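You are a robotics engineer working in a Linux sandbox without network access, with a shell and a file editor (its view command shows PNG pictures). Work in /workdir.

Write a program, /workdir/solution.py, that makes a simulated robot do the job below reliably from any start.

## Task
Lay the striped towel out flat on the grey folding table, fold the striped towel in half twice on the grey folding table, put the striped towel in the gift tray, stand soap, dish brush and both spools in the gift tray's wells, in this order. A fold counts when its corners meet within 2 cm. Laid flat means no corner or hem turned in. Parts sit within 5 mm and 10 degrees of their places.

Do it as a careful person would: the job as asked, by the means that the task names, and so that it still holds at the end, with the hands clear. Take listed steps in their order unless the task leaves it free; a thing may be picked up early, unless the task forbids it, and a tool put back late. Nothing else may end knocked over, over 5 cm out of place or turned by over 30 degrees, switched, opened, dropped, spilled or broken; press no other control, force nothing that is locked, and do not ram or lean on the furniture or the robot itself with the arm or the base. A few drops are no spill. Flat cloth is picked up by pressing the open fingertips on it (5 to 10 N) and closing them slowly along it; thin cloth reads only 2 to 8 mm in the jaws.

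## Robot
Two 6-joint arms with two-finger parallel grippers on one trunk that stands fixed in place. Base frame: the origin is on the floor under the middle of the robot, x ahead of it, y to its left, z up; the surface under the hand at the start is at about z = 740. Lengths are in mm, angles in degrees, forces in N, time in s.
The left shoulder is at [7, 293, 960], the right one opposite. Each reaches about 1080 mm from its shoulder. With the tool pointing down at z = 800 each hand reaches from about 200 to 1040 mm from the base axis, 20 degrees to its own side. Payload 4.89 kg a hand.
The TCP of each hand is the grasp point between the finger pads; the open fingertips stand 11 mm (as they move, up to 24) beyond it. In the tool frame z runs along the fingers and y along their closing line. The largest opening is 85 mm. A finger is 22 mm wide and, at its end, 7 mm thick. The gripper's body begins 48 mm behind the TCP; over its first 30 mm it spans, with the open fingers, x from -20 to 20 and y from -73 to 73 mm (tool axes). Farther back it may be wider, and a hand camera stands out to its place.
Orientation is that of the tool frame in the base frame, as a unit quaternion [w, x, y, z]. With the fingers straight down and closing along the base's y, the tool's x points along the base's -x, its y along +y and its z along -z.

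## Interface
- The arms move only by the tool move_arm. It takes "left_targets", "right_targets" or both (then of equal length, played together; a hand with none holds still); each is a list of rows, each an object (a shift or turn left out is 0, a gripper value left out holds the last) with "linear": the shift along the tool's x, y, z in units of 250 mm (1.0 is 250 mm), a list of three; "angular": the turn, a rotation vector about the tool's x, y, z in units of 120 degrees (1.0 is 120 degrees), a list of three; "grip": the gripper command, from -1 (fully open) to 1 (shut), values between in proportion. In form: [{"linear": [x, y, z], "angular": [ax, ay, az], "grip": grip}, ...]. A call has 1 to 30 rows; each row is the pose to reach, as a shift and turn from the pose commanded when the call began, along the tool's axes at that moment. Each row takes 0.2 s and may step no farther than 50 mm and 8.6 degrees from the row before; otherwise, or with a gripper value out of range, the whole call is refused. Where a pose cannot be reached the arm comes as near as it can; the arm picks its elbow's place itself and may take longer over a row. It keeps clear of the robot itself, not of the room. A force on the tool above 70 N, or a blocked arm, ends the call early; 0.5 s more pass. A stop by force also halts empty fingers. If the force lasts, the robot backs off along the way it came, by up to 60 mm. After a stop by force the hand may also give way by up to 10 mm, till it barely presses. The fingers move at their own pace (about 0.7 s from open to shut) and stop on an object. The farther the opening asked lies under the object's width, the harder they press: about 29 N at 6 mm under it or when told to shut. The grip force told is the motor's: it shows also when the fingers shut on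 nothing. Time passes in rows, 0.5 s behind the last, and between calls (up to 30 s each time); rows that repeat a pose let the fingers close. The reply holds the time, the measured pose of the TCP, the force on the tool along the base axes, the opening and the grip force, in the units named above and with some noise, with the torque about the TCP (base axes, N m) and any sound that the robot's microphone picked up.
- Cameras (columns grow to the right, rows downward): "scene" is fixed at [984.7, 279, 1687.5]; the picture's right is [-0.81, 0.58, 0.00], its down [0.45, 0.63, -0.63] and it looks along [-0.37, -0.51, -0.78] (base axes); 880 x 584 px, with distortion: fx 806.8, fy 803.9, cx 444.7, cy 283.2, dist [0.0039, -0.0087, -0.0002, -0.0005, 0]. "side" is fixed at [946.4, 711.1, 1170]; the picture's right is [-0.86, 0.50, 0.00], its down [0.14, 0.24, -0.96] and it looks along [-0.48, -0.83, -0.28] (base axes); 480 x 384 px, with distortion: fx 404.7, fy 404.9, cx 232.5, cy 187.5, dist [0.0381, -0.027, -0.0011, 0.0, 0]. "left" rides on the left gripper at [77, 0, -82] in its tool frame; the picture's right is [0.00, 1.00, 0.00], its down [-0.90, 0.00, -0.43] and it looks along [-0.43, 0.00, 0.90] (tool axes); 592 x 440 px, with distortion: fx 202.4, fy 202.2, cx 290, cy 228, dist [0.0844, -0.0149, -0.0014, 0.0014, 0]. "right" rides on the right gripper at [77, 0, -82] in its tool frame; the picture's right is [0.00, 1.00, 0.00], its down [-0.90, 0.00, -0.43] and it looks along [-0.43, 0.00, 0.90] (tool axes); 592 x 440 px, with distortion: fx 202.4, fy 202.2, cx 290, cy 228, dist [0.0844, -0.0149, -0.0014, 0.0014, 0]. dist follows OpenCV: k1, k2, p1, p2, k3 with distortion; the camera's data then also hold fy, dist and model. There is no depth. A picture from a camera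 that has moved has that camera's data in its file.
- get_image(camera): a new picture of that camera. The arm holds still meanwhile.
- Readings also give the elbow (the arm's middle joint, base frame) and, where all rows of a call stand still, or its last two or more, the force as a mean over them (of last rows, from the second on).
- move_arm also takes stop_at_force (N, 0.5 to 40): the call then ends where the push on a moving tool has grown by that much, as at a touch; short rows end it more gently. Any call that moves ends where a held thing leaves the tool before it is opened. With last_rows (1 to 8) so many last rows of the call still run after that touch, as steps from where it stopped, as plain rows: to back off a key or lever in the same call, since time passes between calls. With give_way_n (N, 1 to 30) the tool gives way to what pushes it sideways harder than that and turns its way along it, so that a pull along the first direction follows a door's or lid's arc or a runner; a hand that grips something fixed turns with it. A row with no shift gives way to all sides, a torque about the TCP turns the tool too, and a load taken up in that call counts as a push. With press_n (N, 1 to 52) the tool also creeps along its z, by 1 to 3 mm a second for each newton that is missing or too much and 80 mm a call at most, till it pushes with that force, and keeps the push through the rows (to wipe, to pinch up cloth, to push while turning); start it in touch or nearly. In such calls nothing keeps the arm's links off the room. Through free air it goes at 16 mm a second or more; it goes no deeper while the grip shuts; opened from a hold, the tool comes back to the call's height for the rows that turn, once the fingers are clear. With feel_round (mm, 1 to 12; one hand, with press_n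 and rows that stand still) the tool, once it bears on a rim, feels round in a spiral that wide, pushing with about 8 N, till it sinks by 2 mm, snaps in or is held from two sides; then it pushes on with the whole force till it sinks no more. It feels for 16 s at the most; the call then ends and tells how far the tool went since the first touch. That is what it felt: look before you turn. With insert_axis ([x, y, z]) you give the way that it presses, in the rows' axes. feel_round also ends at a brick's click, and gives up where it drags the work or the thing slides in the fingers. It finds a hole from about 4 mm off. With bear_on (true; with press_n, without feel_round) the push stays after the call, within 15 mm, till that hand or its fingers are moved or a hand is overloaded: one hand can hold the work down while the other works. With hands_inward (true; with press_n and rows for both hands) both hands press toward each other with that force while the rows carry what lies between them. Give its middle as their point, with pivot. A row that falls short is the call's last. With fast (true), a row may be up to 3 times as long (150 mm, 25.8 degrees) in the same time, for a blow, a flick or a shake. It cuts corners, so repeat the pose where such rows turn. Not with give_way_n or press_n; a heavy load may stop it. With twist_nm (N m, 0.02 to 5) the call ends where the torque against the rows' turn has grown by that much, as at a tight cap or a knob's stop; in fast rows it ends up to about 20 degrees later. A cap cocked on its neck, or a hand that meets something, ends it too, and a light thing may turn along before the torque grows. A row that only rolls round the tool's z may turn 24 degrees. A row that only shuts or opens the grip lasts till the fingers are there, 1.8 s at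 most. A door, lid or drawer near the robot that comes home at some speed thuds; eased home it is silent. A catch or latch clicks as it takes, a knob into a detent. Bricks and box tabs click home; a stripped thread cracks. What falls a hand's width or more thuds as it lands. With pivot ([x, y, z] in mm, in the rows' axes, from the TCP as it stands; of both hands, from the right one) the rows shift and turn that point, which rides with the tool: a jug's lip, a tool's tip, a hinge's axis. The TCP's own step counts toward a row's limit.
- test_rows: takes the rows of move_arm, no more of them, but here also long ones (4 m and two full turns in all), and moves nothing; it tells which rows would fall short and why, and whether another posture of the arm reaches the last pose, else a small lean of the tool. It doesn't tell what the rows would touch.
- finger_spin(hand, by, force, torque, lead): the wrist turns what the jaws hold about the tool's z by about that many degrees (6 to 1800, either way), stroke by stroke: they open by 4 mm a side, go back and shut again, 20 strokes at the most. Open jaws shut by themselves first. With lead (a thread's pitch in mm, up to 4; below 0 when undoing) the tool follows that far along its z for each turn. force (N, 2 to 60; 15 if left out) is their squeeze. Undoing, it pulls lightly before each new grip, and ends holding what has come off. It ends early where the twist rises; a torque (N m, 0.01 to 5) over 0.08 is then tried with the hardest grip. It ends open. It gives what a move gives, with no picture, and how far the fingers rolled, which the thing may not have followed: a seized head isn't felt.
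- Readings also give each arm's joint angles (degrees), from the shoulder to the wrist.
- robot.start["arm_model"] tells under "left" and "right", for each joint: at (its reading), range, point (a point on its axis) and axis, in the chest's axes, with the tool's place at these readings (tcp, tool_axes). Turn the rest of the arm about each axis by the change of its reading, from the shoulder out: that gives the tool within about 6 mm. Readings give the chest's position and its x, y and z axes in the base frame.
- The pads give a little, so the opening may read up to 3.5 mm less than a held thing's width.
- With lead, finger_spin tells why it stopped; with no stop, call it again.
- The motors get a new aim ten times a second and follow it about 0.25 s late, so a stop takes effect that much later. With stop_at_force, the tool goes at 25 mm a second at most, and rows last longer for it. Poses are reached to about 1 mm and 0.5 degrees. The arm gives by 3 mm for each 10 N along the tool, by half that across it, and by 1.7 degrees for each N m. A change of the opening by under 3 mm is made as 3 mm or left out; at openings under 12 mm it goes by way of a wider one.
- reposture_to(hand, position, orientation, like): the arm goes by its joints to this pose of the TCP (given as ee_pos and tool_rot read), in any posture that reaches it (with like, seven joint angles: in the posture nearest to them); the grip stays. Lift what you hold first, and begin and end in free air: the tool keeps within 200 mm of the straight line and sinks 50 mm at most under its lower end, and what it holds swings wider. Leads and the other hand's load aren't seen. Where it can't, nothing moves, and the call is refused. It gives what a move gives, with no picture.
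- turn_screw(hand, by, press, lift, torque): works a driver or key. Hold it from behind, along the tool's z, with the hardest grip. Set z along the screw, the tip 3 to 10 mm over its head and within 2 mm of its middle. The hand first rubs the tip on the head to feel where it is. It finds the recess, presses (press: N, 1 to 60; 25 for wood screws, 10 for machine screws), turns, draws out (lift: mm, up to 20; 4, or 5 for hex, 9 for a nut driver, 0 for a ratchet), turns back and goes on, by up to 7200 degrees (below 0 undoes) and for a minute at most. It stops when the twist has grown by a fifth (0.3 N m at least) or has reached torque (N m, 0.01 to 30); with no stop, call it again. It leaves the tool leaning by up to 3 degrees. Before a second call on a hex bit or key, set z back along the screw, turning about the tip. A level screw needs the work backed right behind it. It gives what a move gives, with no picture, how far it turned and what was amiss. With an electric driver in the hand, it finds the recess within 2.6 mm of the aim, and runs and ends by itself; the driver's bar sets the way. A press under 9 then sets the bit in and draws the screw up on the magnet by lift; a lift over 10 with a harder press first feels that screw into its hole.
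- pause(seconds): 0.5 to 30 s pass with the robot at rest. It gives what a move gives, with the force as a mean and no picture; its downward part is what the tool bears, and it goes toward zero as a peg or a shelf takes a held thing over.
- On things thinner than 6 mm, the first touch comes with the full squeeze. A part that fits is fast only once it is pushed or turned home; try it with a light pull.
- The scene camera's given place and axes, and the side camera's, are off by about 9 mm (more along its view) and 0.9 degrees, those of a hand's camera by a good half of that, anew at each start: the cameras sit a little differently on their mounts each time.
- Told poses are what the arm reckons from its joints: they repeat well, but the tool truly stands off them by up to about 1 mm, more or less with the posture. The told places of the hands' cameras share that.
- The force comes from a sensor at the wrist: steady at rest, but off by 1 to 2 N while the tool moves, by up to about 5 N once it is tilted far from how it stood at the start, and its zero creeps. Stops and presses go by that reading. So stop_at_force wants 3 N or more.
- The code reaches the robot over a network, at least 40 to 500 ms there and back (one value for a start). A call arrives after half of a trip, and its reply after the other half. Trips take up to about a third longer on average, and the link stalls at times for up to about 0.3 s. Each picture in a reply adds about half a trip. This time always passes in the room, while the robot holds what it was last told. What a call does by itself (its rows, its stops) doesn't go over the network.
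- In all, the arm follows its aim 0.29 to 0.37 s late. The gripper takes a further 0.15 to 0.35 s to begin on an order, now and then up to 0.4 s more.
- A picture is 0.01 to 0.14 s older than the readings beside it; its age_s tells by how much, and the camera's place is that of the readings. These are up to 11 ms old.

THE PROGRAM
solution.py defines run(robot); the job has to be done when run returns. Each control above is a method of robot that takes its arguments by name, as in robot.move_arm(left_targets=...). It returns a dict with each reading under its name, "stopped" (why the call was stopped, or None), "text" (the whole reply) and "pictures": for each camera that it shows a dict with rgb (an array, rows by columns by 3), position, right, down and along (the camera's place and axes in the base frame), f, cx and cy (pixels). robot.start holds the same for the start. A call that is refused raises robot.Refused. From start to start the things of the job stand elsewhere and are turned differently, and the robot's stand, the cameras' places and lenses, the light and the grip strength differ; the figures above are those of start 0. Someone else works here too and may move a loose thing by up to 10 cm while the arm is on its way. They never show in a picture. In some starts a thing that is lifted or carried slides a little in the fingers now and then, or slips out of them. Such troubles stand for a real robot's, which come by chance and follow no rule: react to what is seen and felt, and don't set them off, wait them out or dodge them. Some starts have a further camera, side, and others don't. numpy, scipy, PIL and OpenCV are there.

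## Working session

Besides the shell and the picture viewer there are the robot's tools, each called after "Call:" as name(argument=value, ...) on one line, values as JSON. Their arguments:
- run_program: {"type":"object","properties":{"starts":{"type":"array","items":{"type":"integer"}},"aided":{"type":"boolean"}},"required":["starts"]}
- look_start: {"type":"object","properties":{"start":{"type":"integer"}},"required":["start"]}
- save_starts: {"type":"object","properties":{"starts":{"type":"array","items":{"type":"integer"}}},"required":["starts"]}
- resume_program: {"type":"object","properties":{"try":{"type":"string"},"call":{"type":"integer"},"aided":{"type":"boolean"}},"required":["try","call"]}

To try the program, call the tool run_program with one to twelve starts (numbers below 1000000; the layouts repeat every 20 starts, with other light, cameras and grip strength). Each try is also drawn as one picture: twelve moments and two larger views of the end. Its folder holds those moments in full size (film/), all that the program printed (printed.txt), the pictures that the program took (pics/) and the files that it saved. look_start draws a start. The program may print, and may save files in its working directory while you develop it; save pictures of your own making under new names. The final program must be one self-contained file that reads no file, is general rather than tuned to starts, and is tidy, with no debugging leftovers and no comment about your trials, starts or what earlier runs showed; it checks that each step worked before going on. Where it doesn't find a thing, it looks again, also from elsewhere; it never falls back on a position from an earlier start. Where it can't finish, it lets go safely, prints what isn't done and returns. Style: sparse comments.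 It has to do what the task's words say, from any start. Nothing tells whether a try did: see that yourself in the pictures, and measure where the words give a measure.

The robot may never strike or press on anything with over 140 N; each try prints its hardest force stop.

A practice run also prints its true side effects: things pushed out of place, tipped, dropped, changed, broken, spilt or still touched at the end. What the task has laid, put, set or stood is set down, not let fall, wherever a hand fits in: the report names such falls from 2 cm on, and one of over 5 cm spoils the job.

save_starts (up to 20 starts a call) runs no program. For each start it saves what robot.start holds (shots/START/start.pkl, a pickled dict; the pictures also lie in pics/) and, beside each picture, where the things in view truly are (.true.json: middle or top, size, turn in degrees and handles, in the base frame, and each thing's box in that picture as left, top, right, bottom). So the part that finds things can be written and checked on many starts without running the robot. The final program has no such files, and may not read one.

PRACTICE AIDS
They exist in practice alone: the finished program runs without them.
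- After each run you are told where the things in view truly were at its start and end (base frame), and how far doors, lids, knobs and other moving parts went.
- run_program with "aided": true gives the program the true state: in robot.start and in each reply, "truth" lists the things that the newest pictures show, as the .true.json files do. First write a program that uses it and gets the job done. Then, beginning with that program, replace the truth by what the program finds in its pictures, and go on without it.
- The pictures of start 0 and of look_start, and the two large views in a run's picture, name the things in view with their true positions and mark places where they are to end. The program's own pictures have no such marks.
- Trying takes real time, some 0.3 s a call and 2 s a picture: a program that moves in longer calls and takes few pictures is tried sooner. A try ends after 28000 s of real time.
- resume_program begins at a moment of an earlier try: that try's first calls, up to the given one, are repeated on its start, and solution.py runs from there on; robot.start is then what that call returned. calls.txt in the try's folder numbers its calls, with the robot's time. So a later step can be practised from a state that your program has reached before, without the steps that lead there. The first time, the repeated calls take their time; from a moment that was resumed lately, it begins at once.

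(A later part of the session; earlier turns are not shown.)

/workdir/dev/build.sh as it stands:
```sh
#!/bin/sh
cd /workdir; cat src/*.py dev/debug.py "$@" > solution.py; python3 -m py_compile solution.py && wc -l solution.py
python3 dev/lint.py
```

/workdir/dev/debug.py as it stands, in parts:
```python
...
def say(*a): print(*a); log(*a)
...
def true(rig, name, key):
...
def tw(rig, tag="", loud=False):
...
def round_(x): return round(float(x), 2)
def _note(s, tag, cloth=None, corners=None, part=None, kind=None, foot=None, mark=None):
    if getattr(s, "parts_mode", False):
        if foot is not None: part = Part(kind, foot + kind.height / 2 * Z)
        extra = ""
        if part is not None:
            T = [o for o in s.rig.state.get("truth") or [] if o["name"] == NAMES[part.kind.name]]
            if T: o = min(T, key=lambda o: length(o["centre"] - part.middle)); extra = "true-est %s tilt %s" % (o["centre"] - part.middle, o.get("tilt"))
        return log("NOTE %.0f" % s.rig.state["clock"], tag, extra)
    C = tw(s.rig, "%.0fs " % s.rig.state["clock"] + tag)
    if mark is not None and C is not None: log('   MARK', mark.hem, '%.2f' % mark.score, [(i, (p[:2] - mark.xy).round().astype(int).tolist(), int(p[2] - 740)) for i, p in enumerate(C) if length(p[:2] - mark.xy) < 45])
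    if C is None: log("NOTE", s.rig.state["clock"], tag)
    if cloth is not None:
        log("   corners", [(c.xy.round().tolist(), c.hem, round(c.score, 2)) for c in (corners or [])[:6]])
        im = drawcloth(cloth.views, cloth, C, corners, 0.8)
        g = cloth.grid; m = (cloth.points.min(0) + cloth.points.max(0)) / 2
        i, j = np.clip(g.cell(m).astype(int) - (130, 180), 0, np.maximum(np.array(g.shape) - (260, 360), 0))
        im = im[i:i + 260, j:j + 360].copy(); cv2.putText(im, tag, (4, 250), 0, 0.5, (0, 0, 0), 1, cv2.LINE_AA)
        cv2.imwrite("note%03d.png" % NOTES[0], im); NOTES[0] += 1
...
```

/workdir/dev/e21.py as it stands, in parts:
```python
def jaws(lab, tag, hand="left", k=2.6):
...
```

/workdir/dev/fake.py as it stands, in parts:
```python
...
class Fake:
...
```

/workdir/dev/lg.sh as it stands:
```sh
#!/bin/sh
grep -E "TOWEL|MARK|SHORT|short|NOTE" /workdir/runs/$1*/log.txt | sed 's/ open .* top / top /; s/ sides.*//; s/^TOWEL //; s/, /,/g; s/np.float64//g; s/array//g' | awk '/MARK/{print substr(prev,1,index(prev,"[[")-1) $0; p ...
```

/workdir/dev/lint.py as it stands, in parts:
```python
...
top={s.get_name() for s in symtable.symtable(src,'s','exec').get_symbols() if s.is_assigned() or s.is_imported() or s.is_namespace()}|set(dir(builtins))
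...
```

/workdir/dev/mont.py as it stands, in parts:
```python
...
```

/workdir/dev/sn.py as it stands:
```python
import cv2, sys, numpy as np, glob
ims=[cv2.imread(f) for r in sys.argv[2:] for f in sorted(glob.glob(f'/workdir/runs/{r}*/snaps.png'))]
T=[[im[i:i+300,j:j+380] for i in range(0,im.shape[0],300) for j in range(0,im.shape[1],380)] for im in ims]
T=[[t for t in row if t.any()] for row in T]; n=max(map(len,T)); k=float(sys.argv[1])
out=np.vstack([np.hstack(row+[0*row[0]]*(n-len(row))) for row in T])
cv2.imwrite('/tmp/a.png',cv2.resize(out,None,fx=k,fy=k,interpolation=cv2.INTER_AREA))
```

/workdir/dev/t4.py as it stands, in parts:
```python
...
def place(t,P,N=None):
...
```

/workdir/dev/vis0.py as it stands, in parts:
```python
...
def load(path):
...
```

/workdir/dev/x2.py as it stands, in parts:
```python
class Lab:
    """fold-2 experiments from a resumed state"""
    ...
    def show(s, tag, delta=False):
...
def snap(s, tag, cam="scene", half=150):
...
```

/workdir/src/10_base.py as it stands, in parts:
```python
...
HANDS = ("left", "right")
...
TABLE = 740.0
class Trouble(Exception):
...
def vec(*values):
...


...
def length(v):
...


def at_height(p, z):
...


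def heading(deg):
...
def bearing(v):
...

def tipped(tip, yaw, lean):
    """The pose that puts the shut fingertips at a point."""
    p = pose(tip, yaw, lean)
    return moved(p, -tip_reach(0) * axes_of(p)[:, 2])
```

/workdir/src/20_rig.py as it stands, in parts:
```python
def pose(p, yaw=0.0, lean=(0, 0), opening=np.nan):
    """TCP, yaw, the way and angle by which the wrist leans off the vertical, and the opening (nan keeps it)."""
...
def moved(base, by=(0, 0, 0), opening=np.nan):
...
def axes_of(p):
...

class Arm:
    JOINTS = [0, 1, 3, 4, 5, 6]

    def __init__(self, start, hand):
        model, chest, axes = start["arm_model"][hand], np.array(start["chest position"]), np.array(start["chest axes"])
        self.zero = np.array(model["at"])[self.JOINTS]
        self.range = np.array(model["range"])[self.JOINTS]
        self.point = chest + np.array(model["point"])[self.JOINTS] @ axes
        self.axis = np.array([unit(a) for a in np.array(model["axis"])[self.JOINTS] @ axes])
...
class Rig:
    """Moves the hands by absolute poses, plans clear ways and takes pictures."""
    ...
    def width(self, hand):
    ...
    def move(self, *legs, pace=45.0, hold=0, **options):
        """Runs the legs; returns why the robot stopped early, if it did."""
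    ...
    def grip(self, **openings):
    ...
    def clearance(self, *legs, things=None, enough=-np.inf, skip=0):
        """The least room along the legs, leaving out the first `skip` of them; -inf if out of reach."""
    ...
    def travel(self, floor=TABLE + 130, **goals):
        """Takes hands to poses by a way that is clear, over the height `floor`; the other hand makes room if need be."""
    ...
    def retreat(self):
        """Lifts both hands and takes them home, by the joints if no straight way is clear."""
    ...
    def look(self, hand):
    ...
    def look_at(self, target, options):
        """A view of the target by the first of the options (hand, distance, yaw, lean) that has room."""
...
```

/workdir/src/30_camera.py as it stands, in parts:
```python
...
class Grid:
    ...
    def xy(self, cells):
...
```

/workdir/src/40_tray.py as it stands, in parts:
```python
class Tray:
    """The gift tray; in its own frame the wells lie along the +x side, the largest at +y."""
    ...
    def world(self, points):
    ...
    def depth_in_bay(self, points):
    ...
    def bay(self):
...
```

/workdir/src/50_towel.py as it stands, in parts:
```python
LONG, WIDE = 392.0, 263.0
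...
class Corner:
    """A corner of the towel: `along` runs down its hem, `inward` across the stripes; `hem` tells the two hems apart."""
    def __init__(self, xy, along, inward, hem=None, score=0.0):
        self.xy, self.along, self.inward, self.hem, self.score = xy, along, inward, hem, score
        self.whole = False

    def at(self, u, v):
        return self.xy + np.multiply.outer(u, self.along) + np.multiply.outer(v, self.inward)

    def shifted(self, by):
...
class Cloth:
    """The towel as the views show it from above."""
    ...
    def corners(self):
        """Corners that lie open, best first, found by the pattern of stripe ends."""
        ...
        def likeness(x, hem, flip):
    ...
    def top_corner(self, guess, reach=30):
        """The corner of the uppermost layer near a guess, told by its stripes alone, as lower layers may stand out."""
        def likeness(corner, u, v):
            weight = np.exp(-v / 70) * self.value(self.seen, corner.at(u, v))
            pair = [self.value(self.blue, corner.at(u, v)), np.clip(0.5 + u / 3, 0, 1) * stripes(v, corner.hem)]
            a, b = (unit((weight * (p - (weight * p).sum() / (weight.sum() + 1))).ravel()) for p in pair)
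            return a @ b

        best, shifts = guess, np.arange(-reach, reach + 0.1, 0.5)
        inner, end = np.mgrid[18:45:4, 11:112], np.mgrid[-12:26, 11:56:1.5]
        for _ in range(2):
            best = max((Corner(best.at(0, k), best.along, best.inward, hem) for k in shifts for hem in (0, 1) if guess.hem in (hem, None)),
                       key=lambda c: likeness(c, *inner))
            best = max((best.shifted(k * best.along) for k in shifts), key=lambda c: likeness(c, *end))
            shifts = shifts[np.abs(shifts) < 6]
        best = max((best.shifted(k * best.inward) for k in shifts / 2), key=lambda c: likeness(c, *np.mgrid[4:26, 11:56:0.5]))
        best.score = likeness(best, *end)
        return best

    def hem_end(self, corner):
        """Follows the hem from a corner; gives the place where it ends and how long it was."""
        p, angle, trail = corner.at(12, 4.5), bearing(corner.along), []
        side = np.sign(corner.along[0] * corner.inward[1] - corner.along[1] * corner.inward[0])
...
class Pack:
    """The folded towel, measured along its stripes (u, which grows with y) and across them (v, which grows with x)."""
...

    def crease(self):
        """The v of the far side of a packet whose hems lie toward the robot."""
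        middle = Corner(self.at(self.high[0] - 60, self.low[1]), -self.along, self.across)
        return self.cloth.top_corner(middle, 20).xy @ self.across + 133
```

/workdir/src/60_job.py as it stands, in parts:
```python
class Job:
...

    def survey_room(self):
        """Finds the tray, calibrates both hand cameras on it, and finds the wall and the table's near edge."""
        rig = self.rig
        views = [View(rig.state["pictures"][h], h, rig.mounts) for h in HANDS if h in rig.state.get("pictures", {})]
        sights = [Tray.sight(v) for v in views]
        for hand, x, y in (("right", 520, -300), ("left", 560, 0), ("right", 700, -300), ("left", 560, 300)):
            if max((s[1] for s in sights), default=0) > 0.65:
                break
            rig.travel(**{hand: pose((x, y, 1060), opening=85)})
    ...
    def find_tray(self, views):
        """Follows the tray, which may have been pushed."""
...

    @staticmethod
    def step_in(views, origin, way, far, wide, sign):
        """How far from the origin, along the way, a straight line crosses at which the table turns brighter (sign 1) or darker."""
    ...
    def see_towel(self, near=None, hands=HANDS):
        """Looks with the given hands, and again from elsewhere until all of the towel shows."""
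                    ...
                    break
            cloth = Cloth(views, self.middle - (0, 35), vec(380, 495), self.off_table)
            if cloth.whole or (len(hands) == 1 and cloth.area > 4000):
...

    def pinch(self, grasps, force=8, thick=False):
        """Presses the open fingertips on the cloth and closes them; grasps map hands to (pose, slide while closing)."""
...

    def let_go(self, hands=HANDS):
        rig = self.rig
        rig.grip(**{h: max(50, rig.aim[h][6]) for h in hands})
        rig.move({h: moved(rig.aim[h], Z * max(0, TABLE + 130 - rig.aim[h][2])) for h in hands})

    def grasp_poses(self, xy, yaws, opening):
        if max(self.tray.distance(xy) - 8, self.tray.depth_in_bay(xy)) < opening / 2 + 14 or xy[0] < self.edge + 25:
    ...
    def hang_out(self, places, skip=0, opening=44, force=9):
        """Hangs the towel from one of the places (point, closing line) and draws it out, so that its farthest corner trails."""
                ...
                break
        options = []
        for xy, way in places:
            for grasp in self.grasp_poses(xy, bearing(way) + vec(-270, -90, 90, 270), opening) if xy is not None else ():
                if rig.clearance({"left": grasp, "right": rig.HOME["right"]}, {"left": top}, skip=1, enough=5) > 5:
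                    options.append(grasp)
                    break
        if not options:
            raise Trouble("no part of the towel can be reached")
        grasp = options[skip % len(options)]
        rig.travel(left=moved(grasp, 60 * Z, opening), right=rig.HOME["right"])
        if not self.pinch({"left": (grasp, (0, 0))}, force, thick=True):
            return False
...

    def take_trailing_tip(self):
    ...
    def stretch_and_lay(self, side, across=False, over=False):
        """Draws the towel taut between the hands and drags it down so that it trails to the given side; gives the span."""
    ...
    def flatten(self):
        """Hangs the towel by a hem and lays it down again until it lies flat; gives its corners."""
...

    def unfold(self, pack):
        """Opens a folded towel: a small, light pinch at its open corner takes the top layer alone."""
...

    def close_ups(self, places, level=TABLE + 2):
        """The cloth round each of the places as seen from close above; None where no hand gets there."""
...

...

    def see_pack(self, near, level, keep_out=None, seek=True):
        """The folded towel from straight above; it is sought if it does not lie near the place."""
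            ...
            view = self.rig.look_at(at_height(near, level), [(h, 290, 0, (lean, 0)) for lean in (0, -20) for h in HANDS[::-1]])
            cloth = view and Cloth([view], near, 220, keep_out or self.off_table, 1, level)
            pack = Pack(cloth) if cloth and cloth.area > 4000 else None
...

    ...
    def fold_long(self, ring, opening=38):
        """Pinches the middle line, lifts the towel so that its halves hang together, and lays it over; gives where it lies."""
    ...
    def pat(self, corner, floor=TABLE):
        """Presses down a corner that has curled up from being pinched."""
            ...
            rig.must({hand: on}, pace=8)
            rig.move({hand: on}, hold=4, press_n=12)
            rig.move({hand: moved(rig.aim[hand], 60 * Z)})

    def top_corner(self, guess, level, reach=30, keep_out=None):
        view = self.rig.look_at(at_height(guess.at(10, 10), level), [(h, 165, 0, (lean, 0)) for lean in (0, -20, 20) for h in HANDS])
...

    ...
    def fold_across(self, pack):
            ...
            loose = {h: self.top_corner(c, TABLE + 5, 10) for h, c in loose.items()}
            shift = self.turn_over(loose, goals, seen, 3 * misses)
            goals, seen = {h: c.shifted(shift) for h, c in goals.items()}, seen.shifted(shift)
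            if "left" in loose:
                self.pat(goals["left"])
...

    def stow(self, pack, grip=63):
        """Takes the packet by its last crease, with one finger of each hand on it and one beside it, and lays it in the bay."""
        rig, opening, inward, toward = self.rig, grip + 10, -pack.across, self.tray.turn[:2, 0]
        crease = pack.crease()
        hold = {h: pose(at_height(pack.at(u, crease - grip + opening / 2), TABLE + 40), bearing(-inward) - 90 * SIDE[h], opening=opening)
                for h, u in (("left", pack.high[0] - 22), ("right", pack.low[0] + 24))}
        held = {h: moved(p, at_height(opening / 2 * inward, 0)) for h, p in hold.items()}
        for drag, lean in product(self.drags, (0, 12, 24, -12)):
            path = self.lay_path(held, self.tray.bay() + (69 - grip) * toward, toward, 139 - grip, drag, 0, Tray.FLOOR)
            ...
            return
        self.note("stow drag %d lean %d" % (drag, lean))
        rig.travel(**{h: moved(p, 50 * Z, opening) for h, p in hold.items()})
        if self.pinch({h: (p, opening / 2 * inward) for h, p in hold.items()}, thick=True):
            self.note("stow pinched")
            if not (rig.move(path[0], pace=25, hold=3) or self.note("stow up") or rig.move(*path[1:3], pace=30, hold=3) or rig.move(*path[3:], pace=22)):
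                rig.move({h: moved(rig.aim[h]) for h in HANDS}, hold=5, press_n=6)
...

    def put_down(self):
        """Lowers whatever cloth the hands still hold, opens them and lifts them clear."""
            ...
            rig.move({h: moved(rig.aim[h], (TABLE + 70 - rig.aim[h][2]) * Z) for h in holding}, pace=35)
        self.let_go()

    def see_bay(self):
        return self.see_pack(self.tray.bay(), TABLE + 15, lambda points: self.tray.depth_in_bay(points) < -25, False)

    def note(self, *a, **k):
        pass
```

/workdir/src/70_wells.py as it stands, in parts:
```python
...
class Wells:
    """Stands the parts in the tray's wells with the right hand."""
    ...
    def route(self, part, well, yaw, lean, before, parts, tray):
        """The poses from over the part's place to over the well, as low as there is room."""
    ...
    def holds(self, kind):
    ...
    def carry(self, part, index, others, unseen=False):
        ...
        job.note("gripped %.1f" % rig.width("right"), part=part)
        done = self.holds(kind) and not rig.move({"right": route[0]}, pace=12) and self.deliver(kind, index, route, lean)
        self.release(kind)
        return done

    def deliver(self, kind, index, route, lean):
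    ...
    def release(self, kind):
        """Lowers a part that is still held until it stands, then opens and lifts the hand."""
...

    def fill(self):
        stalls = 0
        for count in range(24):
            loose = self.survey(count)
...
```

View /tmp/a.png

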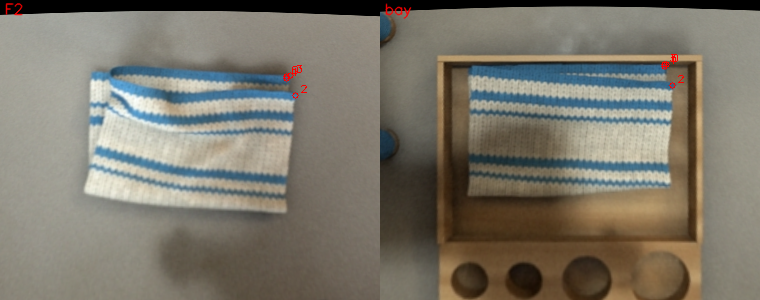

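```bash
cd /workdir && rm -rf src_bak_068 && cp -r src src_bak_068 && python3 - <<'EOF'
import re
def sub(path, old, new, count=1):
    s = open(path).read()
    assert old in s, (path, old[:60])
    open(path, "w").write(s.replace(old, new, count))
def cut(path, start, end, new):
    s = open(path).read()
    i = s.index(start); j = s.index(end, i) if end else len(s)
    open(path, "w").write(s[:i] + new + s[j:])

# tipped next to the pose helpers
s = open("src/10_base.py").read()
i = s.index("def tipped"); t = s[i:].rstrip("\n") + "\n\n\n"
open("src/10_base.py", "w").write(s[:i])
sub("src/20_rig.py", "class Arm:", t + "class Arm:")

T = "src/50_towel.py"
sub(T, '''        best.score = likeness(best, *end)
        return best
''', '''        best.score = likeness(best, *end)
        uv = (self.grid.xy(np.argwhere(self.lines)) - best.xy) @ np.c_[best.along, best.inward]
        uv = uv[np.all(np.abs(uv) < (32, 48), axis=1)]
        best.overhang = -np.percentile(uv, 1, axis=0) if len(uv) else vec(99, 99)
        return best
''')
sub(T, '''        self.whole = False

    def at(self, u, v):
        return self.xy''', '''        self.whole, self.overhang = False, vec(0, 0)

    def at(self, u, v):
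        return self.xy''')
cut(T, "\n    def crease(self):", None, "\n\n")

J = "src/60_job.py"
cut(J, "    def unfold(self, pack):", "    def close_ups", '''    def unfold(self):
        """Opens a folded towel: a small, light pinch at its open corner takes the top layer alone."""
        for opening in (23, 28):
            pack = Pack(self.see_towel())
            if pack.size[0] > 0.6 * LONG:
                return
            corner = self.top_corner(pack.corner(1, 0), TABLE + 10)
            hung = self.hang_out([(corner.at(14, 3 + opening / 2), corner.inward)], 0, opening, 6)
            self.note("unfold %d w%.1f" % (opening, self.rig.width("left")))
            if hung and self.take_trailing_tip():
                self.stretch_and_lay(1, across=True)
            self.put_down()
            if hung:
                return

''')
sub(J, "rig.move({hand: on}, hold=4, press_n=12)", "rig.move({hand: on}, hold=4, press_n=8)")
cut(J, "    def top_corner(self, guess, level", "    def stow(", '''    def top_corner(self, guess, level, reach=30):
        view = self.rig.look_at(at_height(guess.at(10, 10), level), [(h, 165, 0, (lean, 0)) for lean in (0, -20, 20) for h in HANDS])
        if not view:
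            raise Trouble("a corner of the towel is out of sight")
        corner = Cloth([view], guess.at(20, 40), 100, self.off_table, 1, level).top_corner(guess, reach)
        self.note("top", mark=corner)
        return corner

    def turn_over(self, loose, goals, seen, wider):
        """Turns loose corners over onto their goals; gives how far the pinch has drawn the towel, told by the corner `seen`."""
        rig, openings, beyond = self.rig, {"left": 23 + wider, "right": 40}, {"left": 21, "right": 31}
        grasps = {h: pose(at_height(c.at(12, 2.5 + openings[h] / 2), TABLE + 40), bearing(c.along), opening=openings[h]) for h, c in loose.items()}
        slides = {h: (openings[h] - 23) / 2 * c.inward for h, c in loose.items()}

        def arc(shift, lean):
            ends = {h: pose(at_height(goals[h].at(12, beyond[h]) + shift, TABLE + 40), bearing(goals[h].along)) for h in loose}
            height = min(100, 0.42 * max(length(ends[h][:2] - p[:2]) for h, p in grasps.items()))
            return [{h: tipped(at_height(p, TABLE + z), p[3], -tilt * lean * goals[h].inward) for h in loose for p in [grasps[h] + k * (ends[h] - grasps[h])]}
                    for k, z, tilt in ((0.14, 45, 0), (0.3, 0.85 * height, 0.1), (0.45, height, 0.3), (0.75, 15 + 0.6 * height, 0.75), (1, 26, 1))]

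        idle = {h: rig.HOME[h] for h in HANDS if h not in loose}
        lean = next((k for k in (50, 42, 34) if rig.clearance({**idle, **grasps}, *arc(0, k), skip=1, enough=3) > 3), None)
        if not lean:
            raise Trouble("the towel cannot be folded where it lies")
        rig.travel(TABLE + 90, **idle, **{h: moved(p, 50 * Z, p[6]) for h, p in grasps.items()})
        shift, path = vec(0, 0), arc(0, lean)
        self.pinch({h: (p, slides[h]) for h, p in grasps.items()}, 6, thick=True)
        self.note("pinched %s" % [round(rig.width(h), 1) for h in loose])
        # At the first crease both layers have to be in the jaws.
        for force in (8, 11):
            if "right" in loose and rig.width("right") < 2.8:
                rig.move({"right": moved(rig.aim["right"], 4 * Z)}, {"right": moved(rig.aim["right"], 12 * Z, 44)}, hold=3)
                self.pinch({"right": (moved(grasps["right"], opening=44), 2 * slides["right"])}, force, thick=True)
                self.note("again %.1f" % rig.width("right"))
        held = min(map(rig.width, loose)) > 0.8
        if held and not rig.move(*path[:3], pace=18):
            now = Cloth([rig.look(min(loose))], seen.at(20, 40), 100, step=1, level=TABLE + 9).top_corner(seen, 20)
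            self.note("flight %s" % [round(rig.width(h), 1) for h in loose], mark=now)
            shift = (now.xy - seen.xy) * (now.score > 0.55 and (len(loose) > 1 or length(now.xy - seen.xy) > 6))
            rig.move(*arc(shift, lean)[3:], pace=15, hold=1)
        elif held:
            rig.move(*path[1::-1], {h: moved(p, -6 * Z) for h, p in grasps.items()}, pace=18)
        rig.grip(**{h: 24 for h in loose})
        back = {h: moved(rig.aim[h], -30 * axes_of(rig.aim[h])[:, 2]) for h in loose}
        rig.move(back, pace=10)
        rig.move({h: pose(at_height(p[:2] + 25 * goals[h].inward, TABLE + 125), p[3]) for h, p in back.items()})
        self.note("turned")
        return shift if held else None

    def top_layer(self, pack):
        """The near and the far corners of the once folded towel's top layer, by the hands that take them."""
        return [{h: self.top_corner(pack.corner(int(h == "left"), far), TABLE + 7, 20) for h in HANDS} for far in (0, 1)]

    def fold_across(self, pack, slack):
        """Checks the first fold and turns the far half onto the near one, layer by layer; gives the packet if its corners meet."""
        goals, loose = self.top_layer(pack)
        seen, far = goals["left"], loose["left"]
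        excess = [2 * length(c["left"].xy - c["right"].xy) + 4 - LONG for c in (goals, loose)]
        under = [vec(e if c.overhang[0] < 3 else -c.overhang[0], d.overhang[1] - c.overhang[1]) for e, c, d in zip(excess, (seen, far), (far, seen))]
        self.note("fold1 size %s excess %s under %s" % (pack.size, np.round(excess), np.round(under).tolist()))
        if min(seen.score, far.score) < 0.7 or length(under[0]) > slack - 2 or length(under[1]) > slack + 3 or abs(length(seen.xy - far.xy) - WIDE) > 12:
            return None
        laid = [vec(0, 0), seen.at(*under[0] / 2) - seen.xy]
        for misses in range(5):
            aim = (np.min(laid, axis=0) + np.max(laid, axis=0)) / 2
            shift = self.turn_over(loose, {h: c.shifted(aim) for h, c in goals.items()}, seen, 3 * max(0, misses - 1))
            if shift is None and len(loose) > 1:
                goals, loose = self.top_layer(self.see_pack(pack.middle, TABLE + 5))
                seen = goals["left"]
                continue
            if shift is not None:
                goals = {h: c.shifted(shift) for h, c in goals.items()}
                guess = Corner(goals["left"].xy + aim, seen.along, seen.inward)
                self.pat(self.top_corner(guess, TABLE + 12))
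                seen = self.top_corner(guess, TABLE + 11)
                laid.append(seen.xy - goals["left"].xy)
            pack = self.see_pack((goals["left"].at(98, 90) + goals["right"].at(-98 * 0 + 98, 90)) / 2, TABLE + 8, seek=False)
            found = [c for c in (pack.cloth.corners() if pack else ()) if c.score > 0.8 and c.hem == far.hem and c.along @ far.along > 0
                     and c.inward @ goals["left"].inward < 0.2 and length(c.xy - goals["left"].xy) > 60]
            self.note("loose %s" % [(c.xy, round(c.score, 2)) for c in found])
            if not found:
                break
            loose = {"left": self.top_corner(found[0], TABLE + 5, 10)}
        laid.append(seen.at(*-seen.overhang) - goals["left"].xy)
        spread = max(length(a - b) for a in laid for b in laid)
        self.note("fold2 %s spread %.1f size %s" % (np.round(laid).tolist(), spread, pack and pack.size))
        return pack if seen.score > 0.6 and spread < slack and self.is_packet(pack) else None

    @staticmethod
    def is_packet(pack):
        return pack is not None and abs(pack.size[0] - 198) < 14 and abs(pack.size[1] - 116) < 16

'''.replace("-98 * 0 + 98", "98"))
sub(J, "        crease = pack.crease()\n", "")
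sub(J, "pack.at(u, crease - grip + opening / 2)", "pack.at(u, pack.low[1] + 133 - grip + opening / 2)")
sub(J, "product(self.drags, (0, 12, 24, -12))", "product((25, 5), (0, 12, 24, -12))")
sub(J, '''        else:
            return
        self.note("stow drag''', '''        else:
            raise Trouble("the towel cannot be carried to the tray from where it lies")
        self.note("stow drag''')
sub(J, ' or self.note("stow up")', '')
cut(J, "    def see_bay(self):", "    def note(", '''    def stowed(self, slack):
        """Whether the packet lies within the bay with its corners together."""
        pack = self.see_pack(self.tray.bay(), TABLE + 15, seek=False)
        if not self.is_packet(pack):
            self.note("bay none %s" % (pack and pack.size))
            return False
        depth = self.tray.depth_in_bay(pack.at(*np.array(list(product(*zip(pack.low, (pack.high[0], pack.low[1] + 128))))).T)).min()
        corner = self.top_corner(pack.corner(1, 0), TABLE + 16, 20)
        self.note("bay depth %.0f size %s overhang %s" % (depth, pack.size, corner.overhang))
        return depth > -4 and corner.score > 0.6 and length(corner.overhang) < slack

    def place_towel(self, attempt):
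        """One go at the towel, from however it lies to the bay."""
        slack = min(13 + attempt / 2, 17)
        if attempt:
            self.check_tray()
            self.unfold()
        pack = self.see_pack(self.fold_long(self.flatten()), TABLE + 5)
        if not pack or np.abs(pack.size - (LONG / 2, WIDE)).max() > 25:
            raise Trouble("the first fold is uneven")
        pack = self.fold_across(pack, slack)
        if not pack:
            raise Trouble("the towel's corners do not meet")
        self.check_tray()
        self.stow(pack)
        if not self.stowed(slack):
            raise Trouble("the towel does not lie neatly in the tray")

''')
sub(J, "    def see_pack(self, near, level, keep_out=None, seek=True):", "    def see_pack(self, near, level, seek=True):")
sub(J, "keep_out or self.off_table", "self.off_table")
sub(J, '''    @staticmethod
    def step_in''', '''    def check_tray(self):
        self.find_tray([self.rig.look_at(self.tray.world((35, 0, Tray.PLATE)), [("right", 300, 0, (lean, 0)) for lean in (0, -20, 20)])])

    @staticmethod
    def step_in''')
sub(J, "def survey_room(self):", "def survey_room(self, _):")

W = "src/70_wells.py"
sub(W, '''        done = self.holds(kind) and not rig.move({"right": route[0]}, pace=12) and self.deliver(kind, index, route, lean)
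        self.release(kind)
        return done
''', '''        try:
            return self.holds(kind) and not rig.move({"right": route[0]}, pace=12) and self.deliver(kind, index, route, lean)
        finally:
            self.release(kind)
''')
sub(W, '''    def fill(self):
        stalls = 0
        for count in range(24):''', '''    def fill(self, attempt):
        stalls = attempt
        for count in range(attempt, attempt + 16):''')
s = open(W).read().rstrip("\n") + "\n\n\n"; open(W, "w").write(s)
open("src/80_run.py", "w").write('''def succeeds(job, step, attempt):
    try:
        step(attempt)
        return True
    except (Trouble, job.rig.robot.Refused, ValueError, IndexError) as trouble:
        print(f"Setback: {trouble}.")
        job.note("setback %s" % trouble, error=trouble)
        job.put_down()
        job.rig.retreat()
        return False


def run(robot):
    job = Job(robot)
    steps = [("finding the gift tray", job.survey_room, 3), ("folding the towel and laying it in the tray", job.place_towel, 12),
             ("standing the parts in their wells", Wells(job).fill, 3)]
    for i, (_, step, tries) in enumerate(steps):
        if not any(succeeds(job, step, attempt) for attempt in range(tries)):
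            print("Not done:", "; ".join(name for name, *_ in steps[i:]) + ".")
            return
    job.rig.retreat()
    print("Done.")
''')
D = "dev/debug.py"
sub(D, "foot=None, mark=None):\n", "foot=None, mark=None, error=None):\n    if error is not None and not isinstance(error, Trouble):\n        import traceback; say(''.join(traceback.format_exception(error))[-600:])\n")
sub(D, "'%.2f' % mark.score, [", "'%.2f' % mark.score, 'oh', mark.overhang.round().astype(int).tolist(), [")
EOF
tail -5 src/50_towel.py src/60_job.py | cut -c1-100; cat dev/t22.py | head -40; cat dev/fake.py | head -50
```

```text
exec(open('/workdir/dev/lib.py').read()); exec(open('/workdir/dev/fake.py').read())
st=pickle.load(open('/workdir/shots/11/start.pkl','rb'))
rig=Rig(Fake(11)); rig.wall=-600; rig.back=2000
for y in (70,150):
  for sgn in (-1,1):
    for lean in (40,50,60,70,80):
        out=[]
        for x in (450,500,550,600,650,700,750):
            r=[]
            for z in (35,50):
                a={h:pose((x,y+SIDE[h]*74,900),-90*SIDE[h],(0,0),4) for h in HANDS}
                b={h:pose((x,y+SIDE[h]*74,740+z),-90*SIDE[h],(sgn*lean,0),4) for h in HANDS}
                r.append(max(-99,rig.clearance(a,b,skip=2)))
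            out.append('%4.0f/%-4.0f'%tuple(r))
        print(y,sgn*lean,*out)
# kinematic stand-in for dry runs
class Fake:
    class Refused(Exception): pass
    def __init__(s, n):
        s.start = pickle.load(open(f'/workdir/shots/{n}/start.pkl', 'rb')); s.s = dict(s.start); s.arms = {h: Arm(s.start, h) for h in HANDS}
    def move_arm(s, **kw):
        st = dict(s.s); st['stopped'] = None
        for h in HANDS:
            rows = kw.get(h + '_targets')
            if not rows: continue
            assert len(rows) <= 30
            p0 = np.array(st[h + '_ee_pos']); R0 = Rotation.from_quat(np.roll(st[h + '_tool_rot'], -1)).as_matrix()
            q = np.array(st[h + '_joint angles'])[Arm.JOINTS]; lp, lR = p0, R0
            for r in rows:
                p = p0 + R0 @ np.array(r['linear']) * 250; R = R0 @ Rotation.from_rotvec(np.radians(r['angular']) * 120).as_matrix()
                assert length(p - lp) <= 50 and np.degrees(Rotation.from_matrix(lR.T @ R).magnitude()) <= 8.6, (p - lp, np.degrees(Rotation.from_matrix(lR.T @ R).magnitude()))
                lp, lR = p, R
                lean = -unit(R[:2, 2]) * np.degrees(np.arccos(np.clip(-R[2, 2], -1, 1)))
                yaw = bearing((turn((lean[1], -lean[0], 0), length(lean)) @ R)[:, 1]) - 90
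                q2 = s.arms[h].solve(pose(p, yaw, lean), q)
                if q2 is None: print('fake: unreachable', h, p, yaw, lean)
                else: q = q2
            st[h + '_ee_pos'] = p; st[h + '_tool_rot'] = np.roll(Rotation.from_matrix(R).as_quat(), 1); st[h + '_joint angles'] = np.insert(q, 2, 0)
            st[h + '_gripper_width'] = max((1 - rows[-1]['grip']) * 42.5, 2.5)
        st['clock'] = st['clock'] + 0.2 * len(rows or kw['left_targets']) + 0.7
        s.s = st
        return st
    def get_image(s, camera): return s.starttail: option used in invalid context -- 5
```

```bash
cd /workdir && python3 - <<'EOF'
def sub(path, old, new, count=1):
    s = open(path).read()
    assert old in s, (path, old[:60])
    open(path, "w").write(s.replace(old, new, count))
J = "src/60_job.py"
sub(J, '''        laid = [vec(0, 0), seen.at(*under[0] / 2) - seen.xy]
        for misses in range(5):
''', '''        laid, misses = [vec(0, 0), seen.at(*under[0] / 2) - seen.xy], 0
        for _ in range(5):
''')
sub(J, '''seen, 3 * max(0, misses - 1))
''', '''seen, 3 * misses)
            misses = misses + 1 if shift is None else 0
''')
EOF
cat dev/lib.py; cat > dev/t25.py <<'EOF'
exec(open('/workdir/dev/lib.py').read()); exec(open('/workdir/dev/fake.py').read())
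import json, sys
class FC:
    def __init__(s,*a,**k): pass
    def top_corner(s,g,*a): g.score=1; return g
Cloth=FC
Rig.look=lambda s,h: True
class FP:
    along=vec(0,1); across=vec(1,0)
    def __init__(s,lo,hi): s.low,s.high=lo,hi
    def at(s,u,v): return Pack.at(s,u,v)
for n in range(20):
    T=json.load(open(f'/workdir/shots/{n}/pics/000_scene.true.json'))['things']
    tb=next(t for t in T if 'table' in t['name'])['top']; 
    job=Job(Fake(n)); rig=job.rig; notes=[]; job.note=lambda t,*a,**k: notes.append(t)
    job.tray=Tray(tb[0]-146,tb[1]-365,0); job.edge=tb[0]-350; rig.wall=tb[1]-695; rig.back=job.edge+690
    job.middle=vec(np.clip(560,job.edge+200,job.edge+330), job.tray.place[1]+126+LONG/2+65)
    out=[]
    try:
        rig.travel(**rig.HOME)
        ring=job.middle+np.array([(-131,196),(-131,-196),(131,-196),(131,196)],float)
        rig.state[ 'left_gripper_width']=3
        c=job.fold_long(ring); out.append(c)
        C=lambda left,far: Corner(c+(131*(1 if far else -1),98*(1 if left else -1)), vec(0,-1 if left else 1), vec(-1 if far else 1,0))
        goals={'left':C(1,0),'right':C(0,0)}; loose={'left':C(1,1),'right':C(0,1)}
        for k in list(goals.values())+list(loose.values()): job.top_corner(k,TABLE+7)
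        leans=[]; g=rig.grip
        def grip(**o): leans.append(round(length(rig.aim['left'][4:6]))); g(**o)
        rig.grip=grip
        job.turn_over(loose,goals,goals['left'],0); job.pat(goals['left'])
        b=Corner(c+(75,25),heading(-140),heading(130)); job.top_corner(b,TABLE+5)
        job.turn_over({'left':b},goals,goals['left'],0); job.pat(goals['left']); out.append(leans[:])
        job.stow(FP(vec(c[1]-98,c[0]-121),vec(c[1]+98,c[0]-10))); out.append([t for t in notes if 'drag' in t])
        bc=Corner(job.tray.bay()+(-64,98),vec(0,-1),vec(1,0)); job.top_corner(bc,TABLE+16)
        job.hang_out([(bc.at(14,14.5),bc.inward)],0,23,6); out.append('hang ok')
    except Trouble as e: out.append('TROUBLE %s'%e)
    print(n,tb[:2],out,flush=True)
EOF
time python3 dev/t25.py 2>&1 | cut -c1-200 | tail -40
```

```text
import json, glob, sys, time, os, pickle
for _f in sorted(glob.glob('/workdir/src/*.py')): exec(compile(open(_f).read(), _f, 'exec'))
np.set_printoptions(suppress=True, precision=1, linewidth=200)
sys.path.insert(0, '/workdir/dev')
from mont import mont
def loadpic(path):
    c = json.load(open(path[:-4] + ".json"))
    c["rgb"] = cv2.imread(path)[:, :, ::-1].copy()
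    return c
def loadview(path, mounts, opening=85.0):
    return View(loadpic(path), 'left' if 'left' in os.path.basename(path) else 'right', mounts, opening)
import functools
@functools.cache
def truth(n):
    return json.load(open(f'/workdir/shots/{n%20}/pics/000_scene.true.json'))['things']
def thing(n, name, key):
    return [np.array(t[key]) for t in truth(n) if t['name'] == name and key in t]
def runview(run, i, mounts=None):
    p, hand, m, w, tr, clock = pickle.load(open(f'/workdir/runs/{run}/view{i:03d}.pkl', 'rb'))
    p['rgb'] = cv2.imdecode(p['rgb'], 1)
    v = View(p, hand, m if mounts is None else mounts, w); v.truth = tr; v.clock = clock; v.index = i
    return v
def runviews(run, mounts=None):
    return [runview(run, i, mounts) for i in range(len(glob.glob(f'/workdir/runs/{run}/view*.pkl')))]
def bgr(im): return np.ascontiguousarray(im[:, :, ::-1])
def px(g, xy): return tuple(np.round(g.cell(xy))[::-1].astype(int).tolist())
def drawcloth(v,c,C=None,corners=None,minscore=0.6):
    g=c.grid; vs=v if isinstance(v,list) else [v]
    im=np.zeros((*g.shape,3),np.uint8); best=np.zeros(g.shape); P=g.points(742)
    for v in vs:
        t,s=v.sample(v.rgb,P); near=s/np.linalg.norm(P-v.pose()[0],axis=2); im[near>best]=t[near>best]; best=np.maximum(best,near)
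    im=bgr(im)
    cs,_=cv2.findContours(np.uint8(c.mask),cv2.RETR_LIST,cv2.CHAIN_APPROX_NONE); cv2.drawContours(im,cs,-1,(0,255,0),1)
    if C is not None:
        for k,p in enumerate(C): cv2.circle(im,px(g,p),4,(0,0,255),1); cv2.putText(im,str(k),tuple(np.add(px(g,p),(5,-3)).tolist()),0,0.35,(0,0,255))
    for k in corners or []:
        if k.score>minscore:
            col=(255,0,255) if k.hem else (0,140,255)
            cv2.line(im,px(g,k.xy),px(g,k.at(34,0)),col,2); cv2.line(im,px(g,k.xy),px(g,k.at(0,54)),col,1)
            cv2.putText(im,'%.0f'%(k.score*100),px(g,k.at(-22,-22)),0,0.45,(0,0,0),1,cv2.LINE_AA)
    return im
0 [688.0, 53.0] [array([620., 115.]), [50, 50], ['stow drag 25 lean 0'], 'hang ok']
1 [738.0, 103.0] [array([620., 125.]), [50, 50], ['stow drag 25 lean 0'], 'hang ok']
2 [688.0, 53.0] [array([620., 115.]), [50, 50], ['stow drag 25 lean 0'], 'hang ok']
3 [788.0, 103.0] [array([638., 125.]), [50, 50], ['stow drag 25 lean 0'], 'hang ok']
4 [688.0, 103.0] [array([620., 125.]), [50, 50], ['stow drag 25 lean 0'], 'hang ok']
5 [738.0, 103.0] [array([620., 125.]), [50, 50], ['stow drag 25 lean 0'], 'hang ok']
6 [688.0, 103.0] [array([620., 125.]), [50, 50], ['stow drag 25 lean 0'], 'hang ok']
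7 [638.0, 53.0] [array([620., 115.]), [50, 50], ['stow drag 25 lean 0'], 'TROUBLE no part of the towel can be reached']
8 [738.0, 103.0] [array([620., 125.]), [50, 50], ['stow drag 25 lean 0'], 'hang ok']
9 [738.0, 103.0] [array([620., 125.]), [50, 50], ['stow drag 25 lean 0'], 'hang ok']
10 [788.0, 103.0] [array([638., 125.]), [50, 50], ['stow drag 25 lean 0'], 'hang ok']
11 [688.0, 103.0] [array([620., 125.]), [50, 50], ['stow drag 25 lean 0'], 'hang ok']
12 [738.0, 53.0] [array([620., 115.]), [50, 50], ['stow drag 25 lean 0'], 'hang ok']
fake: unreachable left [704.  -54.9 839.7] 0.0 [ -0. -40.]
fake: unreachable left [704.  -54.9 870. ] 0.0 [ -0. -40.]
13 [738.0, 3.0] [array([588.,  65.]), [50, 50], ['stow drag 25 lean 0'], 'hang ok']
14 [638.0, 103.0] [array([620., 125.]), [50, 50], ['stow drag 25 lean 0'], 'hang ok']
15 [688.0, 103.0] [array([620., 125.]), [50, 50], ['stow drag 25 lean 0'], 'hang ok']
16 [588.0, 103.0] [array([620., 125.]), [50, 50], ['stow drag 25 lean 0'], 'hang ok']
17 [688.0, 103.0] [array([620., 125.]), [50, 50], ['stow drag 25 lean 0'], 'hang ok']
18 [738.0, 53.0] [array([620., 115.]), [50, 50], ['stow drag 25 lean 0'], 'hang ok']
19 [638.0, 53.0] [array([620., 115.]), [50, 50], ['stow drag 25 lean 0'], 'TROUBLE no part of the towel can be reached']
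real	0m55.903s
user	0m55.917s
sys	0m0.092s
```

```bash
cd /workdir && python3 - <<'EOF'
def sub(path, old, new, count=1):
    s = open(path).read()
    assert old in s, (path, old[:60])
    open(path, "w").write(s.replace(old, new, count))
J = "src/60_job.py"
sub(J, '''    def let_go(self, hands=HANDS):
        rig = self.rig
        rig.grip(**{h: max(50, rig.aim[h][6]) for h in hands})
        rig.move({h: moved(rig.aim[h], Z * max(0, TABLE + 130 - rig.aim[h][2])) for h in hands})

''', '')
sub(J, '''        self.let_go()
''', '''        rig.grip(**{h: max(50, rig.aim[h][6]) for h in HANDS})
        low = {h: p for h, p in rig.aim.items() if p[2] < TABLE + 125}
        if low:
            rig.move({h: pose(at_height(p, TABLE + 130), p[3]) for h, p in low.items()})
''')
sub(J, '''        options = []
        for xy, way in places:
            for grasp in self.grasp_poses(xy, bearing(way) + vec(-270, -90, 90, 270), opening) if xy is not None else ():
                if rig.clearance({"left": grasp, "right": rig.HOME["right"]}, {"left": top}, skip=1, enough=5) > 5:
                    options.append(grasp)
                    break
        if not options:
            raise Trouble("no part of the towel can be reached")
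        grasp = options[skip % len(options)]
        rig.travel(left=moved(grasp, 60 * Z, opening), right=rig.HOME["right"])
''', '''        options, rests = [], [moved(rig.HOME["right"], by) for by in (0 * Z, vec(-40, -120, 0))]
        for xy, way in places:
            for rest, grasp in product(rests, self.grasp_poses(xy, bearing(way) + vec(-270, -90, 90, 270), opening) if xy is not None else ()):
                if rig.clearance({"left": grasp, "right": rest}, {"left": top}, skip=1, enough=5) > 5:
                    options.append((grasp, rest))
                    break
        if not options:
            raise Trouble("no part of the towel can be reached")
        grasp, rest = options[skip % len(options)]
        rig.travel(left=moved(grasp, 60 * Z, opening), right=rest)
''')
sub(J, '''hung = self.hang_out([(corner.at(14, 3 + opening / 2), corner.inward)], 0, opening, 6)''',
 '''hung = self.hang_out([(corner.at(14, 3 + opening / 2), corner.inward), (corner.at(30, 100), corner.along)], 0, opening, 6)''')
EOF
grep -n "let_go" src/*.py; sed -i 's/for n in range(20):/for n in map(int,sys.argv[1:]):/' dev/t25.py; python3 dev/t25.py 7 13 19 16 2>&1 | cut -c1-200 | tail
cat > dev/e22.py <<'EOF'
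_run = run
def spread_now(rig):
    C = tw(rig)
    if C is None: return "-"
    d = C[:, None] - C
    return "xy %.0f 3d %.0f top %.0f" % (np.linalg.norm(d[..., :2], axis=2).max(), np.linalg.norm(d, axis=2).max(), true(rig, "striped towel", "top_z")[0] - 740)
def run(robot):
    job = Job(robot); rig = job.rig; fl = job.note; t0 = time.time()
    def note(tag, *a, **kw):
        if tag.startswith("flatten") and (rig.state["clock"] > CAP or time.time() - t0 > REAL): raise StopIteration
        fl(tag, *a, **kw)
        if tag.startswith(("fold2", "bay")): say("%.0f" % rig.state["clock"], tag[:5], tag.split("spread")[-1][:5] if "fold2" in tag else tag[4:13], "true", spread_now(rig))
    job.note = note
    succeeds(job, job.survey_room, 0)
    with open("job.pkl", "wb") as f: pickle.dump((job.tray.place, rig.mounts, rig.wall, job.edge, job.middle, rig.aim), f)
    try:
        for attempt in range(9):
            ok = succeeds(job, job.place_towel, min(attempt, 1))
            say("OK" if ok else "no", "%.0f" % rig.state["clock"])
            if rig.state["clock"] > CAP - 250 or time.time() - t0 > REAL - 700: break
    except StopIteration: say("time cap")
    say("real %.0f" % (time.time() - t0))
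CAP, REAL = 1000, 2500
EOF
sh dev/build.sh dev/e22.py
```

```text
7 [638.0, 53.0] [array([620., 115.]), [50, 50], ['stow drag 25 lean 0'], 'hang ok']
13 [738.0, 3.0] [array([588.,  65.]), [50, 50], ['stow drag 25 lean 0'], 'hang ok']
19 [638.0, 53.0] [array([620., 115.]), [50, 50], ['stow drag 25 lean 0'], 'hang ok']
16 [588.0, 103.0] [array([620., 125.]), [50, 50], ['stow drag 25 lean 0'], 'hang ok']
1676 solution.py
```

```bash
cd /workdir && cat > dev/e23.py <<'EOF'
def run(robot):
    lab = Lab(robot); job = lab.job; lab.focus = lab.pack.middle - (50, 0)
    pack = job.fold_across(lab.pack, 13); lab.show("F2"); say("ok", bool(pack), "%.0f" % lab.rig.state["clock"]); lab.top("F2")
    pack = pack or job.see_pack(lab.focus, TABLE + 10); job.check_tray()
    job.stow(pack); lab.show("stowed"); say(job.stowed(13)); lab.focus = job.tray.bay(); lab.top("bay", hand="right")
    job.unfold(); lab.focus = job.middle; lab.snap("unfolded", half=260)
    say("real %.0f" % (time.time() - lab.t0))
EOF
sh dev/build.sh dev/x2.py dev/e23.py
```

```text
1803 solution.py
```

Call:
resume_program(try="044_start51", call=98, aided=true)

```text
start 51: the program ran to its end; ended at 408 s after 107 calls; force stops 0; side effects: none; picture: runs/069_start51/film.png
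truly, at the start (base frame, mm): striped towel middle [518.0, 6.0, 762.0], its own corners [[488.0, 132.0, 741.0], [568.0, 45.0, 741.0], [446.0, -28.0, 750.0], [547.0, 80.0, 774.0]], 25% lying open; grey folding table top [688.0, 103.0, 740.0], turned -90.0 degrees; gift tray top [508.0, -262.0, 745.0], turned -90.0 degrees; round soap middle [736.0, -474.0, 757.0], turned -164.0 degrees; dish brush middle [517.0, -532.0, 771.0], turned -169.0 degrees; yarn spool middle [383.0, -456.0, 765.0], turned 178.0 degrees; yarn spool middle [502.0, -453.0, 765.0], turned -135.0 degrees; gift tray middle [542.0, -262.0, 752.0], turned -90.0 degrees
truly, at the end (base frame, mm): striped towel middle [474.0, 163.0, 746.0], its own corners [[409.0, -25.0, 741.0], [583.0, 257.0, 741.0], [451.0, 392.0, 748.0], [608.0, 92.0, 748.0]], 44% lying open; grey folding table top [688.0, 103.0, 740.0], turned -90.0 degrees; gift tray top [508.0, -262.0, 745.0], turned -90.0 degrees; round soap middle [736.0, -474.0, 757.0], turned -164.0 degrees; dish brush middle [517.0, -532.0, 771.0], turned -169.0 degrees; yarn spool middle [383.0, -456.0, 765.0], turned 178.0 degrees; yarn spool middle [502.0, -453.0, 765.0], turned -135.0 degrees; gift tray middle [542.0, -262.0, 752.0], turned -90.0 degrees; folded baby jumper middle [524.0, 655.0, 802.0], turned -90.0 degrees
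truly, parts that move: right window handle turns from 0 (shut) to 90 (open) degrees: 0 at the start, 0 to 0 on the way, 0 at the end
F2        [[-4,0,2],[-1,-1,0],[11,3,16],[-5,-3,10]] xy 17 3d 21 top 21 w 85.2 85.2
ok False 288
stowed    [[-11,0,2],[14,-4,0],[5,8,13],[-9,-2,10]] xy 25 3d 25 top 37 w 59.2 58.9
True
real 366
```

```bash
cd /workdir && sh dev/lg.sh 069 | cut -c1-190; python3 dev/sn.py 1 069
```

```text
 [[426,232,748],[431,232,743],[697,228,741],[692,229,749]] top 750.0
F1 [[426,232,748],[431,232,743],[697,228,741],[692,229,749]] top 750.0
197s top    MARK 1 0.96 oh [1,0] [(0,[-2,0],8),(1,[3,0],3)]
199s top    MARK 1 0.95 oh [-2,2] []
202s top    MARK 0 0.98 oh [-1,4] [(2,[5,-3],1),(3,[0,-2],9)]
205s top    MARK 0 0.98 oh [-1,2] []
205s fold1 size [195.9 266. ] excess [4. 4.] under [[4.0,3.0],[4.0,-3.0]] [[426,232,748],[431,232,743],[697,228,741],[692,229,749]] top 750.0
216s pinched [4.7,3.7] [[436,224,748],[439,224,743],[699,225,741],[684,228,741]] top 756.0
218s flight [1.9,3.7]    MARK 1 0.97 oh [1,0] [(0,[-3,-1],8),(1,[0,-1],3)]
227s turned [[441,226,746],[444,226,743],[625,118,742],[445,222,759]] top 785.0
230s top    MARK 0 0.77 oh [4,-6] [(0,[6,5],6),(1,[9,5],3),(3,[10,1],19)]
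240s top    MARK 0 0.90 oh [4,-4] [(0,[6,5],5),(1,[9,4],3),(3,[4,1],12)]
244s loose [(([622.8,118.7]),(0.95))] [[441,227,745],[444,226,743],[625,118,742],[439,223,752]] top 785.0
248s top    MARK 0 0.97 oh [1,-1] [(2,[1,1],2)]
260s pinched [1.9] [[441,227,745],[444,226,743],[615,127,741],[440,223,753]] top 781.0
262s flight [1.9]    MARK 0 0.94 oh [3,-1] [(0,[5,4],5),(1,[8,3],3),(3,[4,0],13)]
271s turned [[441,227,745],[443,226,742],[460,228,762],[440,224,753]] top 762.0
274s top    MARK 0 0.63 oh [26,4] [(0,[1,27],5),(1,[3,26],2),(2,[20,28],22),(3,[0,24],13)]
284s top    MARK 0 0.50 oh [29,3] [(0,[1,28],4),(1,[4,27],2),(2,[16,31],18),(3,[0,25],12)]
288s loose [] [[441,227,744],[444,226,742],[456,230,758],[440,224,752]] top 761.0
288s fold2 [[0.0,0.0],[2.0,-2.0],[-8.0,-4.0],[-3.0,-27.0],[-6.0,2.0]] spread 29.2 size [196.1 111.9] [[441,227,744],[444,226,742],[456,230,758],[440,224,752]] top 761.0
F2 [[441,227,744],[444,226,742],[456,230,758],[440,224,752]] top 761.0
 [[441,227,744],[444,226,742],[456,230,758],[440,224,752]] top 761.0
300s tray [ 0.5 -0.   0. ] 0.98 [[441,227,744],[444,226,742],[456,230,758],[440,224,752]] top 761.0
300s stow drag 25 lean 0 [[441,227,744],[444,226,742],[456,230,758],[440,224,752]] top 761.0
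312s stow pinched [[441,228,745],[444,227,743],[456,230,758],[440,225,753]] top 779.0
324s stow down [[436,-175,748],[460,-180,746],[452,-168,760],[438,-178,756]] top 786.0
stowed [[437,-177,748],[462,-181,746],[453,-169,759],[439,-179,756]] top 777.0
338s top    MARK 0 0.95 oh [0,9] [(0,[-11,-9],8),(1,[14,-13],6),(2,[5,-1],19),(3,[-9,-11],16)]
338s bay depth 17 size [200.  100.8] overhang [0.1 8.6] [[437,-177,748],[462,-181,746],[453,-169,759],[439,-179,756]] top 777.0
 [[437,-177,748],[462,-181,746],[453,-169,759],[439,-179,756]] top 777.0
352s top    MARK 0 0.94 oh [0,10] [(0,[-12,-9],8),(1,[13,-13],6),(2,[4,-1],19),(3,[-10,-11],16)]
372s unfold 23 w2.5 [[464,73,754],[487,286,744],[509,437,817],[493,127,741]] top 829.0
375s trailing [[462,89,752],[483,289,744],[510,440,845],[489,142,741]] top 856.0
391s span 383 [[540,-50,1019],[562,204,836],[550,348,1019],[574,58,830]] top 1034.0
```

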